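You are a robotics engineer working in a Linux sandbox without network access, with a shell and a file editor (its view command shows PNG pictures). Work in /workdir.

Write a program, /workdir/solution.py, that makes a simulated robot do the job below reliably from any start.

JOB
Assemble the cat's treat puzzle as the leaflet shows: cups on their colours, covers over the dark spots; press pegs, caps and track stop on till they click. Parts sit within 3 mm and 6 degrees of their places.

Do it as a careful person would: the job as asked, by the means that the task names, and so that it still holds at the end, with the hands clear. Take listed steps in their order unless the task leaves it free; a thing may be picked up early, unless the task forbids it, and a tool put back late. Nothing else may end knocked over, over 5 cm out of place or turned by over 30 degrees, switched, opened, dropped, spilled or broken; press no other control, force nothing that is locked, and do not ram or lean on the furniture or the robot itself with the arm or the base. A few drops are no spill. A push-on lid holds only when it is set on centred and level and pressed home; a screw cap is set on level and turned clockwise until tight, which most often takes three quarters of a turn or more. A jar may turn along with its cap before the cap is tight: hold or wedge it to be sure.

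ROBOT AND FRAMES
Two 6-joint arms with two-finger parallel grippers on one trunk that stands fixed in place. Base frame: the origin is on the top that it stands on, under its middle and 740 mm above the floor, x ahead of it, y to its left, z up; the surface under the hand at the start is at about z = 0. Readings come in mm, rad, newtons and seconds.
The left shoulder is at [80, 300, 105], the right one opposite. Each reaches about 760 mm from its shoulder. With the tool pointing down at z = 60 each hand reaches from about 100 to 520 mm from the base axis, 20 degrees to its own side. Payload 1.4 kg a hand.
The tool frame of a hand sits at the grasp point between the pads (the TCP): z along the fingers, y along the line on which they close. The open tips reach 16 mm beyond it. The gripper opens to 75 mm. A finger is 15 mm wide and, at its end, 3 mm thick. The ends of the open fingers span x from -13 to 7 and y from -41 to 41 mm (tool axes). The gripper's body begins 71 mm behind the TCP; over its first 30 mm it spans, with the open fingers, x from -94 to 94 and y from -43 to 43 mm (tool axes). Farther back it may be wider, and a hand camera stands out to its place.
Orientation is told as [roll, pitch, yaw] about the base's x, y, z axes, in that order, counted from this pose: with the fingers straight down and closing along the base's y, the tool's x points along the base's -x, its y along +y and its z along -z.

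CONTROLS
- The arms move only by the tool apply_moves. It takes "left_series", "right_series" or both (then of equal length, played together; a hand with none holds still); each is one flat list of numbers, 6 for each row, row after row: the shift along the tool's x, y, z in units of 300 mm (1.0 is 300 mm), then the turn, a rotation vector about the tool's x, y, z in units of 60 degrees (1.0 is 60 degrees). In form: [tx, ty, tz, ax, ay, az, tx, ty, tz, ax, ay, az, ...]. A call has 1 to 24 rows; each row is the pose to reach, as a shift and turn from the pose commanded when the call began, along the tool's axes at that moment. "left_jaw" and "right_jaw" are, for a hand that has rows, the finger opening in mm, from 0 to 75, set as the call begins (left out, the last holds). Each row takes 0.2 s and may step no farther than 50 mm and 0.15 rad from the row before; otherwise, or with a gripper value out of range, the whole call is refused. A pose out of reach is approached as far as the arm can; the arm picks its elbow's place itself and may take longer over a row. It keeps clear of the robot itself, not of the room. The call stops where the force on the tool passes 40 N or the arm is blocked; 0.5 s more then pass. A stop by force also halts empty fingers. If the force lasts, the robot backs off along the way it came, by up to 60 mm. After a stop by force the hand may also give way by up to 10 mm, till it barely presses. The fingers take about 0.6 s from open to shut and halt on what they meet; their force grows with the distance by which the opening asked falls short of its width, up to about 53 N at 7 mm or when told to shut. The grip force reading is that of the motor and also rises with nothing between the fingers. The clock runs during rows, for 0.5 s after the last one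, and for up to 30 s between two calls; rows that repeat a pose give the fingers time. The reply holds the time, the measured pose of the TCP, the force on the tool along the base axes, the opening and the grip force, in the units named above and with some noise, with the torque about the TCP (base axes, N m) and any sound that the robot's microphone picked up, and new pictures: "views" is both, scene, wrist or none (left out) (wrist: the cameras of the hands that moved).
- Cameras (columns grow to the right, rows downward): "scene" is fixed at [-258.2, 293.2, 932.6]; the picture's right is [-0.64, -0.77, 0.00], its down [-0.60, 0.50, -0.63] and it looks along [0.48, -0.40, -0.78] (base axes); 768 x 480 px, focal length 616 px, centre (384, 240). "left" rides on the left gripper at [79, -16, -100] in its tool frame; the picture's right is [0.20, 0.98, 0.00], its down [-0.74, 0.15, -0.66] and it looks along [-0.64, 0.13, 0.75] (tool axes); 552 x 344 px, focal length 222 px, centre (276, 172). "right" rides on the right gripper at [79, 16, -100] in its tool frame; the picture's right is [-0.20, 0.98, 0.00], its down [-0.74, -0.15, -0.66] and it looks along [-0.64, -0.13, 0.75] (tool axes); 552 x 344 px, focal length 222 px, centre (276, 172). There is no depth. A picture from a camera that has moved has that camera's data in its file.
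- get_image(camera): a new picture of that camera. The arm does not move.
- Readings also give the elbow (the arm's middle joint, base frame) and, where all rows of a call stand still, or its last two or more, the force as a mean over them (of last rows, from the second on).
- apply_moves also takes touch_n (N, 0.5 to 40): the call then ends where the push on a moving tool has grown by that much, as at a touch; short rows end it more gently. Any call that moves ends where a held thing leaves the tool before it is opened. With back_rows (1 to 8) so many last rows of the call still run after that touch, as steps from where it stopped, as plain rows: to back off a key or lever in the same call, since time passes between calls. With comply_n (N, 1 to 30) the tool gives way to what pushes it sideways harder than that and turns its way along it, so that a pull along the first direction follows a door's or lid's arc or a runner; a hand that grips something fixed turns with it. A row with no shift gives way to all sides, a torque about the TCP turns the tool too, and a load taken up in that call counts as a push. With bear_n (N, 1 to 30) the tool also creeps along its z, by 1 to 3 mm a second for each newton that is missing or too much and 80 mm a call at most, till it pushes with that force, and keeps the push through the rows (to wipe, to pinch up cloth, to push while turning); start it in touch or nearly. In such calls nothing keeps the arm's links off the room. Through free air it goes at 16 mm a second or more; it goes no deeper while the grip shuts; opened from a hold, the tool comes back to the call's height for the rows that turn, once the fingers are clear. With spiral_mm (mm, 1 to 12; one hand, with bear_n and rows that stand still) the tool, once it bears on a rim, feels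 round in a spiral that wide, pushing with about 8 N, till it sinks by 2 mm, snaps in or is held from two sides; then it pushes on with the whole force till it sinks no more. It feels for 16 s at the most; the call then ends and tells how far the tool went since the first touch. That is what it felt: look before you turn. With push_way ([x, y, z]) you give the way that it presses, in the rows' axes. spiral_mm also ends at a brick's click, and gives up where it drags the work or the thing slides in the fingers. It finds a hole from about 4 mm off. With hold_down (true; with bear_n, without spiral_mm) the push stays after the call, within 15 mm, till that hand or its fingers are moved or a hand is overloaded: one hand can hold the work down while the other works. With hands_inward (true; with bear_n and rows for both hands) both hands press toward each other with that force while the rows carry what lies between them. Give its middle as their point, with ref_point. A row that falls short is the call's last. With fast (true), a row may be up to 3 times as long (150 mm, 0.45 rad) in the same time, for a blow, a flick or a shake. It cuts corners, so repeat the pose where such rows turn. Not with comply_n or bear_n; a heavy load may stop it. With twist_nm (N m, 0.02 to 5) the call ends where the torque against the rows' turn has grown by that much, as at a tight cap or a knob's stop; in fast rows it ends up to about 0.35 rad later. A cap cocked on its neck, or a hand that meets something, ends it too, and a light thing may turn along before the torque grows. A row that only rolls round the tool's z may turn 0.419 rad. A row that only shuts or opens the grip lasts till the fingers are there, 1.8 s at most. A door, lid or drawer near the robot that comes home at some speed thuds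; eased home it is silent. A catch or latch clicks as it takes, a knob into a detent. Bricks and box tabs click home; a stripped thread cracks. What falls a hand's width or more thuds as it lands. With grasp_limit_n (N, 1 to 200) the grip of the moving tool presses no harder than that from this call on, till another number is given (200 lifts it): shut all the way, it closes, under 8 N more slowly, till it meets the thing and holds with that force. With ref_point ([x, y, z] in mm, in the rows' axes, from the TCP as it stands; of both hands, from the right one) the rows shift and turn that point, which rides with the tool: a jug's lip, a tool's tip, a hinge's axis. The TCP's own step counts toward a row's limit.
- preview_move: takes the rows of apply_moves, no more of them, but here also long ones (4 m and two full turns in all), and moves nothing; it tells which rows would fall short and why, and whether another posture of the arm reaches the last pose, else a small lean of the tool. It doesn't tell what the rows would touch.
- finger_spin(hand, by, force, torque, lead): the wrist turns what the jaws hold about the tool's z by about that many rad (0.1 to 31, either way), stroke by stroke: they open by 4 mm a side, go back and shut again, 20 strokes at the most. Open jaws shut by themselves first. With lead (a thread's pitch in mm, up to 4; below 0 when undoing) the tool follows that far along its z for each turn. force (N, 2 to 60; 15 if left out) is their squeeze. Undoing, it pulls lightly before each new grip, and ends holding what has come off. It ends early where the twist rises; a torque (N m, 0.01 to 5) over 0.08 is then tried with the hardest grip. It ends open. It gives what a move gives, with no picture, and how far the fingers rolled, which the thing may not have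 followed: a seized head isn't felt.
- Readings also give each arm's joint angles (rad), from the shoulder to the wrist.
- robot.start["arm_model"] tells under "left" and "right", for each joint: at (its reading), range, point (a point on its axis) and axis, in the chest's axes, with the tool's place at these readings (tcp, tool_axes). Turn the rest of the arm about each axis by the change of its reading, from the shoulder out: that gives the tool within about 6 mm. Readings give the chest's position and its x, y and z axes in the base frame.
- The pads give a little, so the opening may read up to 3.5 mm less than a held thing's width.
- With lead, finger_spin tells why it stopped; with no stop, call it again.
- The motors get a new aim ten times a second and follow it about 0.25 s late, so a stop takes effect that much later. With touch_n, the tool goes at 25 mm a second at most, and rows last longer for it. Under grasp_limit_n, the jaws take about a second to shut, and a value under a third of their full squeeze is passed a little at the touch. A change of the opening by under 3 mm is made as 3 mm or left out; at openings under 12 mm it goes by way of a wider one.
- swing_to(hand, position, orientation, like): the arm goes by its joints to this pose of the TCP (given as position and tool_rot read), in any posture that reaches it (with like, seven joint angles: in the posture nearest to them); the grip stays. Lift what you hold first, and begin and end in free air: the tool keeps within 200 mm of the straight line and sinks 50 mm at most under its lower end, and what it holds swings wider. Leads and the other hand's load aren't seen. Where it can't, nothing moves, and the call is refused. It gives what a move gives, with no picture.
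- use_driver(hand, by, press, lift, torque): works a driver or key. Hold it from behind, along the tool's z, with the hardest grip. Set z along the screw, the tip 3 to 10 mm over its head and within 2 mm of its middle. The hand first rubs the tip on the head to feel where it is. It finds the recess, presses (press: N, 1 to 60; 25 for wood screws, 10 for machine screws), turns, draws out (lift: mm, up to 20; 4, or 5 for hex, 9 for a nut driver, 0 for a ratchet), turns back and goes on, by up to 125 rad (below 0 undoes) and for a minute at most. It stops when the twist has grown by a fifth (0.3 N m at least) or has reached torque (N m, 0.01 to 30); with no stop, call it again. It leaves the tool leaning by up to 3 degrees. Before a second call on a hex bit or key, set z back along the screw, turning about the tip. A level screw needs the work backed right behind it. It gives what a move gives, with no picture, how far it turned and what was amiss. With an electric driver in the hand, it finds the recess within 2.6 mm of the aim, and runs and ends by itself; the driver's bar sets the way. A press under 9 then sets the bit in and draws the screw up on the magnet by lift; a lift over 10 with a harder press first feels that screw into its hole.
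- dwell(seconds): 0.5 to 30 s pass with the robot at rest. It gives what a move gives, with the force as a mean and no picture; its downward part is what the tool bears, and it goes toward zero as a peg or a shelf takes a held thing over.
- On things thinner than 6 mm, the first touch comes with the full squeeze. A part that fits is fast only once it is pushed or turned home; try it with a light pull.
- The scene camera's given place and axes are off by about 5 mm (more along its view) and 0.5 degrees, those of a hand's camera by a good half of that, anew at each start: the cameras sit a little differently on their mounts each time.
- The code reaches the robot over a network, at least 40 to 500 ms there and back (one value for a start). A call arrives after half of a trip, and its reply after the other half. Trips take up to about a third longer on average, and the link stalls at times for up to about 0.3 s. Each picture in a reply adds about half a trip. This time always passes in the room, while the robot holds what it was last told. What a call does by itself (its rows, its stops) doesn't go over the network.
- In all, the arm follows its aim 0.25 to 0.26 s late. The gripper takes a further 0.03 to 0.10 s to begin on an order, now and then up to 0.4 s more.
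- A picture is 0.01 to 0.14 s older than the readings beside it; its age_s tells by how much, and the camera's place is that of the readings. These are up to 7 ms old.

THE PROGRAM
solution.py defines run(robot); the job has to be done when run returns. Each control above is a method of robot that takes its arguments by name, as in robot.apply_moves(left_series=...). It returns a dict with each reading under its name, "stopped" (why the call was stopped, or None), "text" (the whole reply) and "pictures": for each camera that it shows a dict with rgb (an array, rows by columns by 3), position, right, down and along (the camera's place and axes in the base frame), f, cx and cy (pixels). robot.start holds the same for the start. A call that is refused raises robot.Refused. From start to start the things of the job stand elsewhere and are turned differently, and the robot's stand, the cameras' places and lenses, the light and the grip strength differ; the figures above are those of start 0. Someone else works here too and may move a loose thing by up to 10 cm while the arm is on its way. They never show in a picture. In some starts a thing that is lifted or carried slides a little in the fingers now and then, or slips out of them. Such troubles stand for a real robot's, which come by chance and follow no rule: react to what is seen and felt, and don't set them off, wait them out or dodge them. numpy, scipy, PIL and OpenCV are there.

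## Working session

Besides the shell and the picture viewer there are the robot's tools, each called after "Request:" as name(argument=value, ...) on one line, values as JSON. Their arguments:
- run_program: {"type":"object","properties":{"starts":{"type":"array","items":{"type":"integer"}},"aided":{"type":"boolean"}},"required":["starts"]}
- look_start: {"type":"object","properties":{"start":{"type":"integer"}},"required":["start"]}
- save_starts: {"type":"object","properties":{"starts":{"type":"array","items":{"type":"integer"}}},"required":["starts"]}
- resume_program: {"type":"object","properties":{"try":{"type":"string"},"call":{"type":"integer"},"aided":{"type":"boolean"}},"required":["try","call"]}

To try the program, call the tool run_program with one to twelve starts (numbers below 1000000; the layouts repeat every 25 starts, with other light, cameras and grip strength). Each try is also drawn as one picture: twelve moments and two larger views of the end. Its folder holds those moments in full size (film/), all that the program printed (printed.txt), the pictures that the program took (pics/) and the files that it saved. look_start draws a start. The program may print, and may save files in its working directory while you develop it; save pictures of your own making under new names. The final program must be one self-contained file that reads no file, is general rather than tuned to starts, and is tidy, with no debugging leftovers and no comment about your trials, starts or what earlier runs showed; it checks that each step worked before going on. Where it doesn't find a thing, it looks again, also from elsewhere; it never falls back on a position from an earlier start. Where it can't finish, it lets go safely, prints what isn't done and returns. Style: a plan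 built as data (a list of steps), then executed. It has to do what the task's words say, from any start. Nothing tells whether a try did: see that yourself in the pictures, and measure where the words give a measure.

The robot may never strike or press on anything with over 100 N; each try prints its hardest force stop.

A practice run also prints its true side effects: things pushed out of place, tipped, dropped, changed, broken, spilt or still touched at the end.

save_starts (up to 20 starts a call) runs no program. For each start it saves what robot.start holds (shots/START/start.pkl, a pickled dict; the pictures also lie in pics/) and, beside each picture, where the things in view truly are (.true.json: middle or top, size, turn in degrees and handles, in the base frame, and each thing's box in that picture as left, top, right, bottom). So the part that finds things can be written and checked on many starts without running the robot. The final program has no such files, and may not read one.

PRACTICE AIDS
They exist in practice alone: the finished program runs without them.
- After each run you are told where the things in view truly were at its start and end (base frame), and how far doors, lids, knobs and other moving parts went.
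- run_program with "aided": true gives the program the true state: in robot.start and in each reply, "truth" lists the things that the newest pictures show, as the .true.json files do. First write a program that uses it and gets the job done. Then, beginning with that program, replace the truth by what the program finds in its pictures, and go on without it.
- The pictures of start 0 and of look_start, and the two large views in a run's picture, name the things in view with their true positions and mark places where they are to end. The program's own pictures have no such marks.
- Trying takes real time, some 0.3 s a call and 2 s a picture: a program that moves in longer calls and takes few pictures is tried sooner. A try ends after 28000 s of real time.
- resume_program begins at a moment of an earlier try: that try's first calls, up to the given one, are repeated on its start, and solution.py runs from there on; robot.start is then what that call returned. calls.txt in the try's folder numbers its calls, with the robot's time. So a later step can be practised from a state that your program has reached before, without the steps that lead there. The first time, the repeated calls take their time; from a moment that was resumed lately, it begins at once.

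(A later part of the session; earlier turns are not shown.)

```bash
cd /workdir; ls; cat drop_stub.py; wc -l src/*.py
```

```text
build.py
dev_stub.py
drop_stub.py
exp
pics
runs
shots
solution.py
src
src_v1
src_v2
src_v3
src_v4
start0
tmp
import sys; sys.path.insert(0,'/workdir/src')
import debug, job, os
from job import *
from debug import dbg
start=int(os.getcwd().split('start')[-1]); rng=np.random.default_rng(start)
todo={f'slider {rng.integers(1,4)}','track stop',f'cover {rng.integers(1,3)}',f'cap {rng.integers(1,3)}',f'peg {rng.integers(1,4)}',f'peg {rng.integers(5,8)}',['red','yellow','green','blue'][rng.integers(4)]+' cup'}
job.ATTEMPTS=6
cur=[None]; hover=Fitter.hover; do=Job.do
def hover2(self,goal,offset,room):
    H=self.hands; arm=H.arm
    if cur[0] in todo:
        todo.discard(cur[0])
        if not arm.synced: arm.sync()
        path=room.route(Hull(arm.hand,arm.opening,H.held_bodies()),arm.q,self.gauge.joints(arm.hand,self.tool_for(goal,offset)))
        if path is not None:
            at=(inv(self.gauge.board())@self.gauge.tool(arm.hand,path)@H.held@np.r_[H.part.points.mean(0),1])[:,:3]
            k=rng.choice(np.flatnonzero((np.abs(at[:,:2])<(185,105)).all(1)))
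            arm.follow(path[:k+1]); arm.follow(path[k:k+2],jaw=H.width+25,rest=2); arm.follow(path[k:k+1],jaw=0,rest=3)
            dbg('INJECT',cur[0],at[k]); H.check_hold()
    return hover(self,goal,offset,room)
def do2(self,name,*a):
    cur[0]=name
    if name in failed: return True
    if not do(self,name,*a):
        failed.add(name); dbg('FAILED',name); self.world.parts=[p for p in self.world.parts if not p.lost and (p.mounted or p.failures<5)]
        self.refuted+= [p.middle() for p in self.world.parts if p.lost]
    return True
failed=set()
Fitter.hover=hover2; Job.do=do2
import builtins
job.print=lambda *a: None
def run(robot):
    job.run(robot); print('failed',failed)
   356 src/arm.py
    97 src/debug.py
    66 src/find.py
   216 src/fitting.py
   192 src/handle.py
   238 src/job.py
   118 src/kin.py
    64 src/models.py
   159 src/plan.py
   165 src/room.py
   250 src/see.py
   147 src/spot.py
   151 src/survey.py
   152 src/world.py
  2371 total
```

```bash
cd /workdir; cat src/world.py src/spot.py src/survey.py
```

```text
from find import *

# ---------------------------------------------------------------- what is known of the table
PARKED = np.array([0.0, -0.35, 1.25, 1.2, 0.0, 0.0])
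KINDS = {  # where the fingers hold it, its width there, its length, the squeeze (N), and how many turns look alike
    "slider": ((0, 0, 22.5), 18, 32, 200, 2), "stop": ((0, 0, 30), 20, 42, 200, 24), "cover": ((44, 0, 17), 13.6, 26, 200, 1),
    "cap": ((0, 0, 8), 22, 18, 200, 24), "peg": ((0, 0, 21), 17.3, 37, 200, 24), "cup": ((0, 0, 33), 44, 44, 30, 24)}


class Part:
    """A part: its pose `t` in the base frame, or in the board's frame once it is mounted."""

    def __init__(self, kind, colour, t=None):
        self.kind, self.colour, self.t = kind, colour, t
        self.shapes = part_shapes(kind, colour)
        self.points = np.concatenate([s.points for s in self.shapes])
        self.edges = [Shape(self.points, None)] if kind == "cap" else [Shape(s.points, None) for s in self.shapes]
        self.marks = [CUP_MOUTH] * (kind == "cup")
        self.edges += self.marks
        grip, self.width, self.length, self.squeeze, self.symmetry = KINDS[kind]
        self.grip, self.round = np.array(grip, float), self.symmetry == 24
        self.mounted = self.lost = self.fallen = False
        self.goal, self.failures = None, 0

    def middle(self):
        return carry(self.t, self.points.mean(0))

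    def resting(self, place, yaw, tilt, level=0.0):
        """Its pose on a level surface with the grip point over `place`, tipped by `tilt` toward `yaw`."""
        axes = rot(2, yaw) @ rot(1, tilt)
        height = level - ((self.points - self.grip) @ rot(1, tilt)[2]).min()
        place = np.asarray(place, float)[..., :2]
        return pose(np.concatenate([place, np.full(place.shape[:-1] + (1,), height)], -1) - axes @ self.grip, axes)

    def rests(self, fallen, level):
        """The poses in which it may lie on a level surface."""
        lying = {"peg": 94, "stop": 90}.get(self.kind)
        tilts = (0, lying or 90, 180) if fallen else (0, lying) if lying else (0,)
        turns = {tilt: 24 if tilt % 180 else 24 // self.symmetry for tilt in tilts}
        return [self.resting((0, 0), k * np.pi / 12, deg(tilt), level) for tilt, count in turns.items() for k in range(count)]


def in_own_axes(t, shift, turn, pivot=None):
    """A covariance in the pose's own axes, from standard deviations along the outer axes and about them (through a pivot)."""
    axes = np.kron(np.eye(2), t[:3, :3])
    if pivot is not None:
        axes[3:, :3] = np.cross(np.eye(3), t[:3, 3] - pivot) @ t[:3, :3]
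    return axes.T @ np.diag(np.r_[np.broadcast_to(shift, 3), np.broadcast_to(turn, 3)] ** 2) @ axes


class World:
    def __init__(self, robot):
        self.robot = robot
        self.gauge = Gauge(robot.start)
        self.arms = {hand: Arm(robot, hand, self.gauge) for hand in HANDS}
        self.parts = []
        self.leaflet = []
        self.blocked = []

    def loose(self, colour=None):
        return [part for part in self.parts if not part.mounted and colour in (None, part.colour)]

    def leaflet_bodies(self):
        """The leaning leaflet as steps, with a margin."""
        return [carry(t, block((z * 0.53 - 22, 200), (-222, 222), (z + 10,))) for z in range(0, 270, 10) for t in self.leaflet]

    def level_at(self, place):
        """The height of the surface at a place: the board's top or the table."""
        return BOARD_TOP * (np.abs(carry(inv(self.gauge.board()), place)[:2]) < (180, 100)).all()

    def in_place(self, part, t, picture):
        """The edges of a part at the pose t on the board, above the board's top; what stands before it is masked in the picture."""
        eye = inv(picture.stance.camera()) @ self.gauge.board()
        far = np.linalg.norm(carry(eye @ t, part.points.mean(0)))
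        bodies = [carry(eye @ p.t, s.points) for p in self.parts if p.mounted and p is not part for s in p.shapes]
        masks = [b for b in bodies if np.linalg.norm(b.mean(0)) < far - 10]
        edges = [Shape(np.maximum(s.points, (-99, -99, -t[2, 3])), s.colour, solid=s.solid) for s in part.edges]
        if part.kind == "stop":
            masks.append(carry(eye, lathe([(12.5, 0)], STOP_HOLE)))
        if part.kind == "slider" and t[2, 3] < 4:
            masks += [carry(eye, rail) for rail in RAILS]
            edges = [Shape(edges[1].points * (1, 1, 0) + (0, 0, 12), None, solid=False), edges[2],
                     Shape(block((-22, 22), (-11.5, 11.5), (0, 12)), None, solid=False, weight=0.5)]
        picture.blind = picture.blind | picture.cover(masks)
        return edges

    def gripper_mask(self, picture, hand, opening):
        tool = inv(self.gauge.mount(hand))
        return cv2.dilate(picture.cover([carry(tool, s.points) for s in gripper_shapes(opening)]), np.ones((5, 5), np.uint8))

    def picture(self, arm, held=()):
        """The hand's newest picture, with the gripper and what it holds masked out."""
        if arm.hand not in arm.reply["pictures"]:
            arm.stay(look=True)
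        picture = Picture(arm.reply["pictures"][arm.hand])
        picture.stance = arm.stance()
        tool = inv(self.gauge.mount(arm.hand))
        picture.blind = self.gripper_mask(picture, arm.hand, arm.opening)
        picture.hidden = cv2.dilate(picture.blind | picture.cover([carry(tool, points) for points in held]), np.ones((7, 7), np.uint8))
        return picture

    def sight_fingers(self, arm, picture):
        """Learn where the camera sits from where it sees the fingers."""
        def model(x):
            return inv(self.gauge.mount(arm.hand, x))

        guess, slope = self.gauge.expect(model)
        spread = slope @ self.gauge.cov @ slope.T
        fit = fit_outline(picture, gripper_shapes(arm.opening), guess, spread, (10, 6, 4, 2.5, 2), hidden=0 * picture.hidden, noise=2.5)
        if fit.share > 0.55:
            self.gauge.learn(model, guess, spread, fit)
        return fit

    def fit_board(self, picture, reach=0):
        """Fit the board's outline in a hand's picture; with a reach (pixels), it may lie that far off."""
        def model(x):
            return inv(picture.stance.camera(x)) @ self.gauge.board(x)

        shapes = BOARD + [Shape(carry(p.t, s.points), p.colour, weight=0) for p in self.parts if p.mounted for s in p.shapes]
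        guess, slope = self.gauge.expect(model)
        spread = slope @ self.gauge.cov @ slope.T
        if reach == np.inf:
            camera = picture.stance.camera()
            _, x, y, yaw = match_board(picture, camera, self.gauge.x[-1] + deg(np.arange(-12, 13, 3)))
            fit = fit_outline(picture, shapes, guess, spread, (12, 9, 6, 4, 2.5, 2), inv(camera) @ pose((x, y, BOARD_TOP), rot(2, yaw)))
        elif reach:
            start = slide_onto_edges(picture, shapes, guess, reach, turns=deg([-4, -2, 0, 2, 4]))
            fit = fit_outline(picture, shapes, guess, spread, (9, 6, 4, 2.5, 2), start)
        else:
            fit = fit_outline(picture, shapes, guess, spread)
        marks = fit.borne_out[fit.owners < len(BOARD) - len(RAILS) - 1]
        fit.lesson = (model, guess, spread)
        fit.trusted = fit.agree >= 60 and (fit.share > 0.45 or marks.sum() > 30 + 0.45 * len(marks)) or fit.agree >= 30 and fit.share > 0.8
        return fit

    def sight_board(self, picture, reach=0):
        fit = self.fit_board(picture, reach)
        if fit.trusted:
            self.gauge.learn(*fit.lesson, fit)
        return fit

    def sight_part(self, picture, shapes, t, shift, turn, reach=0):
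        """Fit a part's shapes near the pose t (base frame), given how far off that may be."""
        def model(x):
            return inv(picture.stance.camera(x)) @ t

        guess, slope = self.gauge.expect(model)
        spread = slope @ self.gauge.cov @ slope.T + in_own_axes(t, shift, turn)
        start = slide_onto_edges(picture, shapes, guess, reach, picture.blind) if reach else guess
        fit = fit_outline(picture, shapes, guess, spread, (5, 3, 2, 2), start, picture.blind)
        fit.pose = picture.stance.camera() @ fit.t
        return fit
from world import *

# ---------------------------------------------------------------- spotting loose parts
KIND_OF = {"teal": "slider", "black": "stop", "purple": "cover", "white": "cap", "orange": "peg", **dict.fromkeys(WELLS, "cup")}


def rod(a, b, radius):
    """A box round the line from a to b: its pose and half sizes."""
    along = unit(np.subtract(b, a) + 1e-6)
    across = unit(np.cross(along, (0.3, 0.9, 0.1)))
    return pose(np.add(a, b) / 2, np.c_[across, np.cross(along, across), along]), (radius, radius, np.linalg.norm(np.subtract(b, a)) / 2 + radius / 2)


def scenery(world, hand, q):
    """Boxes round the robot and the leaflet."""
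    boxes = [rod((28, 0, 0), (-112, 0, 400), 32), rod((0, 0, 0), (0, 0, 60), 52)]
    boxes += [(t @ pose(rotation=rot(1, deg(28))) @ pose((0, 0, 150)), (7, 215, 154)) for t in world.leaflet]
    for name, base in ARM_BASE.items():
        shoulder, elbow, knuckle, tool = world.gauge.frames(name, q if name == hand else PARKED)
        boxes += [(pose((*base, 0)), (43, 106, 12)), rod((*base, 20), (*base, 110), 52), rod(shoulder, elbow, 45), rod(elbow, knuckle, 50)]
        if name != hand:
            boxes.append(rod(knuckle, tool[:3, 3], 95))
    return boxes


def behind(picture, camera, boxes):
    """Which pixels look at one of the boxes."""
    rays = picture.rays(np.stack(np.meshgrid(np.arange(0.5, picture.width, 2), np.arange(0.5, picture.height, 2)), -1)).astype(np.float32)
    hit = np.zeros(rays.shape[:2], bool)
    for t, half in boxes:
        local = inv(t) @ camera
        ways = rays @ local[:3, :3].T.astype(np.float32) + 1e-9
        ends = [(side * np.array(half) - local[:3, 3]).astype(np.float32) / ways for side in (-1, 1)]
        hit |= np.maximum(np.minimum(*ends).max(-1), 0) < np.maximum(*ends).min(-1)
    return cv2.resize(hit.astype(np.uint8), (picture.width, picture.height), interpolation=cv2.INTER_NEAREST)


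def on_plane(picture, camera, pixel, height):
    way = camera[:3, :3] @ picture.rays(pixel)
    return camera[:3, 3] + way * (height - camera[2, 3]) / min(way[2], -1e-3)


def colour_mask(picture, colour, hidden):
    """The pixels that may belong to a part of this colour; white and black are judged against their surroundings."""
    if colour not in ("white", "black"):
        return (likeness(picture.hsv, colour) > 0.4) & (hidden == 0)
    value = picture.hsv[..., 2]
    grey = cv2.inpaint(cv2.resize((value * 255).astype(np.uint8), None, fx=0.25, fy=0.25), hidden[::4, ::4], 2, cv2.INPAINT_TELEA)
    ratio = value * 255 / (cv2.resize(cv2.medianBlur(grey, 25), value.shape[::-1]) + 1.0)
    if colour == "white":
        mask = (ratio > 1.1) & (picture.hsv[..., 1] < 0.33)
    else:
        mask = (ratio < 0.55) & (picture.hsv[..., 1] * value < 0.1)
    return cv2.morphologyEx((mask & (hidden == 0)).astype(np.uint8), cv2.MORPH_OPEN, np.ones((3, 3), np.uint8)) > 0


def overlap(picture, part, seen_at, blob, hidden, corner):
    """How well the part's shadow image covers a blob in a window, and how far the blob's middle lies from its middle."""
    drawn = np.zeros(blob.shape, np.uint8)
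    for shape in part.shapes:
        if shape.solid:
            pixels = picture.hull(carry(seen_at, shape.points))[1] - corner
            cv2.fillConvexPoly(drawn, np.round(pixels * 8).astype(np.int32), 1, shift=3)
    whole = drawn.sum()
    drawn = (drawn > 0) & (hidden == 0)
    if drawn.sum() < max(0.45 * whole, 8):
        return 0.0, np.zeros(2)
    return (drawn & blob).sum() / (drawn | blob).sum(), (np.argwhere(blob).mean(0) - np.argwhere(drawn).mean(0))[::-1]


def spot(world, picture, colours, fallen=False):
    """The loose parts of these colours that a picture shows; with `fallen`, in any way of lying and on the board too."""
    camera, board = picture.stance.camera(), world.gauge.board()
    boxes = scenery(world, picture.stance.hand, picture.stance.joints())
    if fallen:
        alike = [s.points for s in BOARD if s.colour in colours or (s.colour == "brown" and "black" in colours)]
        alike += [carry(p.t, s.points) for p in world.parts if p.mounted for s in p.shapes]
        hidden = cv2.dilate(picture.cover([carry(inv(camera) @ board, points) for points in alike]), np.ones((5, 5), np.uint8))
    else:
        hidden = behind(picture, camera, [(board @ pose((0, 0, -14)), (184, 104, 18)), (board @ pose((-88, TRACK, 5)), (94, 32, 8))])
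    hidden = np.pad(((hidden | picture.hidden | behind(picture, camera, boxes)) > 0).astype(np.uint8), 60, constant_values=1)
    found = []
    for colour in colours:
        mask = colour_mask(picture, colour, hidden[60:-60, 60:-60])
        count, labels, stats, middles = cv2.connectedComponentsWithStats(cv2.morphologyEx(mask.astype(np.uint8), cv2.MORPH_CLOSE, np.ones((3, 3), np.uint8)))
        labels = np.pad(labels, 60)
        for n in range(1, count):
            part = Part(KIND_OF[colour], colour)
            level = world.level_at(on_plane(picture, camera, middles[n], BOARD_TOP + 12)) if fallen else 0.0
            place = on_plane(picture, camera, middles[n], level + 12)
            far = np.linalg.norm(place - camera[:3, 3])
            scale = picture.f / carry(inv(camera), place)[2]
            size = stats[n, 4] / scale ** 2 / np.ptp(part.points, axis=0)[[0, 2]].prod()
            if not (far < 520 and camera[2, 3] - level > 0.33 * far and -60 < place[0] < 725 and 0.2 < size < 4 and stats[n, 4] > 30):
                continue
            corner, pad = stats[n, :2], min(int(25 * scale), 60)
            window = np.s_[corner[1] + 60 - pad:corner[1] + 60 + stats[n, 3] + pad, corner[0] + 60 - pad:corner[0] + 60 + stats[n, 2] + pad]
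            blob, tries = labels[window] == n, []
            for t in part.rests(fallen, level):
                pixel = middles[n]
                for _ in range(2):
                    middle = carry(t, part.points).mean(0)
                    t = shifted(t, on_plane(picture, camera, pixel, middle[2]) - middle)
                    score, off = overlap(picture, part, inv(camera) @ t, blob, hidden[window], corner - pad)
                    pixel = pixel + off
                tries.append((score, t))
            tries.sort(key=lambda o: -o[0])
            fits = [world.sight_part(picture, part.shapes, t, (5, 5, 0.3), (0.003, 0.003, 0.2)) for score, t in tries[:4] if score > max(0.4, tries[0][0] - 0.1)]
            if fits:
                fit = max(fits, key=lambda f: f.agree * f.share)
                match = overlap(picture, part, fit.t, blob, hidden[window], corner - pad)[0]
                part.t, part.far, part.worth = fit.pose, far, ramp(match, 0.3 if part.kind == "cup" else 0.4, 0.8) * ramp(fit.share, 0.3, 0.8)
                part.worth = ramp(part.worth, 0.3, 1) if level else part.worth
                found.append(part)
    return found


def wrong_way_round(picture, part, seen_at):
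    """Whether the end of a round part that faces the camera belies its pose: one end has a dark hole, the other none."""
    hollow, rings = (part.length, ((3, 6, 9), (20.2, 20.8))) if part.kind == "cup" else (0, ((1, 2, 2.8), (6.3, 7)))
    for z, outward in ((0, -1), (part.length, 1)):
        middle, rim = [picture.project(carry(seen_at, lathe([(r, z) for r in radii], sides=16))) for radii in rings]
        if -outward * unit(carry(seen_at, (0, 0, z))) @ seen_at[:3, 2] > 0.45 and picture.at(picture.blind, rim).mean() < 0.3:
            ratio = np.median(picture.at(picture.soft, middle).sum(1)) / np.median(picture.at(picture.soft, rim).sum(1) + 1e-3)
            dbg("end", z, "ratio %.2f" % ratio)  #D
            return ratio > 0.85 if z == hollow else ratio < (0.45 if part.kind == "stop" else 0.7)
    return False


def tally(sightings, colour, others):
    """Gather the sightings of one colour into parts, the surest first, leaving out those where another part lies."""
    groups = []
    for part in sorted((p for p in sightings if p.colour == colour), key=lambda p: -p.worth):
        near = [g for g in groups if np.linalg.norm(g[0].middle() - part.middle()) < 22]
        if near:
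            near[0].append(part)
        elif all(np.linalg.norm(p.middle() - part.middle()) > (p.width + part.width) * 0.55 for p in others):
            groups.append([part])
    parts = []
    for group in groups:
        weights = np.array([(p.worth + 0.01) / p.far ** 2 for p in group])
        axes = np.array([p.t[:3, 2 if p.round else 0] for p in group])
        best = group[(((axes @ axes.T > 0.95) + np.eye(len(group)) / 9) @ weights).argmax()]
        part = Part(best.kind, colour, shifted(best.t, (np.average([p.middle() for p in group], 0, weights) - best.middle()) * (1, 1, 0)))
        part.worth = sum(p.worth for p in group)
        parts.append(part)
    return sorted(parts, key=lambda p: -p.worth)
from handle import *

# ---------------------------------------------------------------- looking round
LANDMARKS = np.array([(*place, 0) for place in [*WELLS.values(), *POSTS, STOP_HOLE, PINS[0], (-170, TRACK), (-83, TRACK), (145, -70)]])


class Survey:
    """Views of the table from the hands' cameras, and how often each patch of it has been seen."""

    def __init__(self, hands):
        self.hands, self.world, self.gauge = hands, hands.world, hands.gauge
        self.views = []
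        self.random = np.random.default_rng(0)

    def lay_out(self):
        """The patches of the table where a loose part may lie."""
        cells = block(np.arange(0, 700, 30.0), self.gauge.x[-2] + np.arange(-630, 631, 30.0), (10,))
        self.cells = cells[Room(self.world).height(cells, 0) < 45]
        self.seen = np.zeros(len(self.cells))

    def in_sight(self, hand, cameras, points):
        """From 0 to 1 for each camera pose and point: how well the point shows there."""
        lens = Picture(self.world.robot.start["pictures"][hand])
        mask = self.world.gripper_mask(lens, hand, 75)
        seen_at = carry(inv(cameras), points)
        pixels, far = lens.project(seen_at), np.linalg.norm(seen_at, axis=-1)
        steep = (cameras[:, None, 2, 3] - points[:, 2]) / far
        return lens.inside(pixels, 14) * (lens.at(mask, pixels) == 0) * (seen_at[..., 2] > 0) * ramp(far, 560, 380) * ramp(steep, 0.35, 0.65)

    def stands(self, hand, room):
        """Postures from which a hand's camera looks down on the table."""
        q = self.random.uniform((-2.0, -0.7, 0.7, -0.4, -0.7, -1.95), (2.0, 1.2, 2.6, 1.43, 0.7, 1.95), (16000, 6))
        tools, mount = self.gauge.tool(hand, q), self.gauge.mount(hand)
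        q = q[(tools[:, 2, 3] > 95) & (tools[:, 2, 3] < 280) & (tools[:, 2, :3] @ mount[:3, 2] < -0.55) & (tools[:, 2, 2] < -0.6)]
        below, nearby, gap = room.clearance(Hull(hand, 75), q)
        q = q[(below > 15) & (nearby > 5) & (gap > 35)]
        return q, self.gauge.tool(hand, q) @ mount

    def view(self, q, room, reach=0):
        hands = self.hands
        hands.travel(q, room, jaw=75)
        picture = hands.look()
        fit = self.world.sight_board(picture, reach)
        self.views.append(picture)
        self.seen += self.in_sight(hands.arm.hand, picture.stance.camera()[None], self.cells)[0]
        return picture, fit

    def calibrate(self, hand, room):
        """Look at the board from postures that differ as much as they can."""
        self.hands.use(hand, room)
        q, cameras = self.stands(hand, room)
        shows = self.in_sight(hand, cameras, carry(self.gauge.board(), LANDMARKS)).mean(1)
        covers = self.in_sight(hand, cameras, self.cells)
        novelty, good = np.full(len(q), 1.0), 0
        for _ in range(12):
            worth = ramp(shows / shows.max(), 0.15, 0.75) * novelty * (1 + covers @ 0.3 ** self.seen / 150) if good > 1 else shows * np.minimum(novelty, 0.6)
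            k = worth.argmax()
            novelty = np.minimum(novelty if good else 9, np.linalg.norm((q - q[k]) * (1, 1.5, 1, 1, 1, 0.5), axis=1))
            picture, fit = self.view(q[k], room, np.inf if good < 1 else 0 if fit.trusted else 15)
            dbg(hand, "cal", fit.agree, fit.seen)  #D
            good += fit.trusted
            if good <= 2:
                self.world.sight_fingers(self.hands.arm, picture)
            if good == 6:
                return
        raise Trouble("the board was not seen well enough")

    def sweep(self, hand, room, wanted, least):
        """Take the view that shows most of the wanted patches, if it shows enough of them."""
        q, cameras = self.stands(hand, room)
        worth = self.in_sight(hand, cameras, self.cells) @ wanted
        if worth.max() < least:
            return None
        self.hands.use(hand, room)
        return self.view(q[worth.argmax()], room)[0]

    def find_board(self):
        """A first fix from the scene camera; the leaflet may stand anywhere behind the board."""
        scene = Picture(self.world.robot.start["pictures"]["scene"])
        yaw = match_board(scene, scene.place, deg(np.arange(0, 360, 8)))[3]
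        self.gauge.set_board(*match_board(scene, scene.place, yaw + deg(np.arange(-6, 7, 2)))[1:])
        self.lay_out()
        self.world.leaflet = [pose((505, self.gauge.x[-2] + side, 0)) for side in (-130, 130)]

    def find_board_again(self):
        """Get the arm out of the way, and see in the scene camera whether the board has been moved."""
        self.hands.travel(PARKED, Room(self.world, floor=70), look=False)
        scene = Picture(self.world.robot.get_image(camera="scene")["pictures"]["scene"])
        place = match_board(scene, scene.place, self.gauge.x[-1] + deg(np.arange(-45, 46, 3)))[1:]
        dbg("board again", place)  #D
        if np.linalg.norm((place - self.gauge.x[-3:]) * (1, 1, 180)) > 25:
            self.gauge.set_board(*place)

    def find_leaflet(self, room):
        sheet = carry(pose((545, self.gauge.x[-2], 0), rot(1, deg(28))), block((0,), (-180, -60, 60, 180), (30, 110, 190)))

        def shows(picture):
            seen_at = carry(inv(picture.stance.camera()), sheet)
            pixels = picture.project(seen_at)
            return (picture.inside(pixels) & (picture.at(picture.hidden, pixels) == 0) & (seen_at[:, 2] > 50)).sum()

        q, cameras = self.stands(self.hands.arm.hand, room)
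        seen_at = carry(inv(cameras), sheet)
        self.view(q[(self.views[-1].inside(self.views[-1].project(seen_at), 10) & (seen_at[..., 1] < 0)).sum(1).argmax()], room)
        self.hands.travel(PARKED, room, look=False)
        scene = Picture(self.world.robot.get_image(camera="scene")["pictures"]["scene"])
        views = [(p, p.stance.camera()) for p in sorted(self.views, key=shows)[-3:]] + [(scene, scene.place)]
        leaflet, match = match_leaflet(views, self.gauge.x[-2])
        dbg("leaflet", leaflet[:2, 3], match)  #D
        if match > 0.35:
            self.world.leaflet = [leaflet]

    def take_stock(self, counts):
        """Calibrate both arms on the board, look over the whole table and list the parts, `counts` of each colour."""
        self.find_board()
        room = Room(self.world, floor=55)
        hands = sorted(HANDS, key=lambda hand: -abs(ARM_BASE[hand][1] - self.gauge.x[-2]))
        self.hands.use(hands[1], room)
        for hand in hands:
            self.calibrate(hand, room)
            for _ in range(5):
                if self.sweep(hand, room, ramp(self.seen, 1.4, 0.3), 14) is None:
                    break
        self.find_leaflet(room)
        sightings = [part for picture in self.views for part in spot(self.world, picture, counts)]
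        for colour, count in counts.items():
            self.world.parts += [p for p in tally(sightings, colour, self.world.parts)[:count] if p.worth > 0.3 or p.kind == "cup"]
        dbg_stock(self)  #D
        self.views.clear()

    def search(self, colour, near, refuted):
        """Look for a part that is not where it should be: round that place first, then everywhere."""
        world, room = self.world, Room(self.world, floor=55)
        self.lay_out()
        pictures, sightings = [self.hands.look()], []
        others = [p for p in world.loose() if not p.lost]
        for radius, enough in ((220, 0.8), (220, 1.8), (2000, 0.8), (2000, 1.8)):
            for hand in sorted(HANDS, key=lambda hand: hand != self.hands.arm.hand):
                for _ in range(6):
                    sightings += [p for picture in pictures for p in spot(world, picture, [colour], fallen=True)]
                    found = [p for p in tally(sightings, colour, others) if all(np.linalg.norm(p.middle() - place) > 12 for place in refuted)]
                    dbg("search", colour, [(p.middle().round(), round(p.worth, 2)) for p in found[:3]])  #D
                    if found and found[0].worth > (0.7 if enough < 1 else 0.35):
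                        return found[0]
                    wanted = (self.seen < enough) * (np.linalg.norm((self.cells - near)[:, :2], axis=1) < radius)
                    picture = self.sweep(hand, room, wanted, 5)
                    pictures = [picture] if picture else []
                    self.views.clear()
                    if not pictures:
                        break
        return None
```

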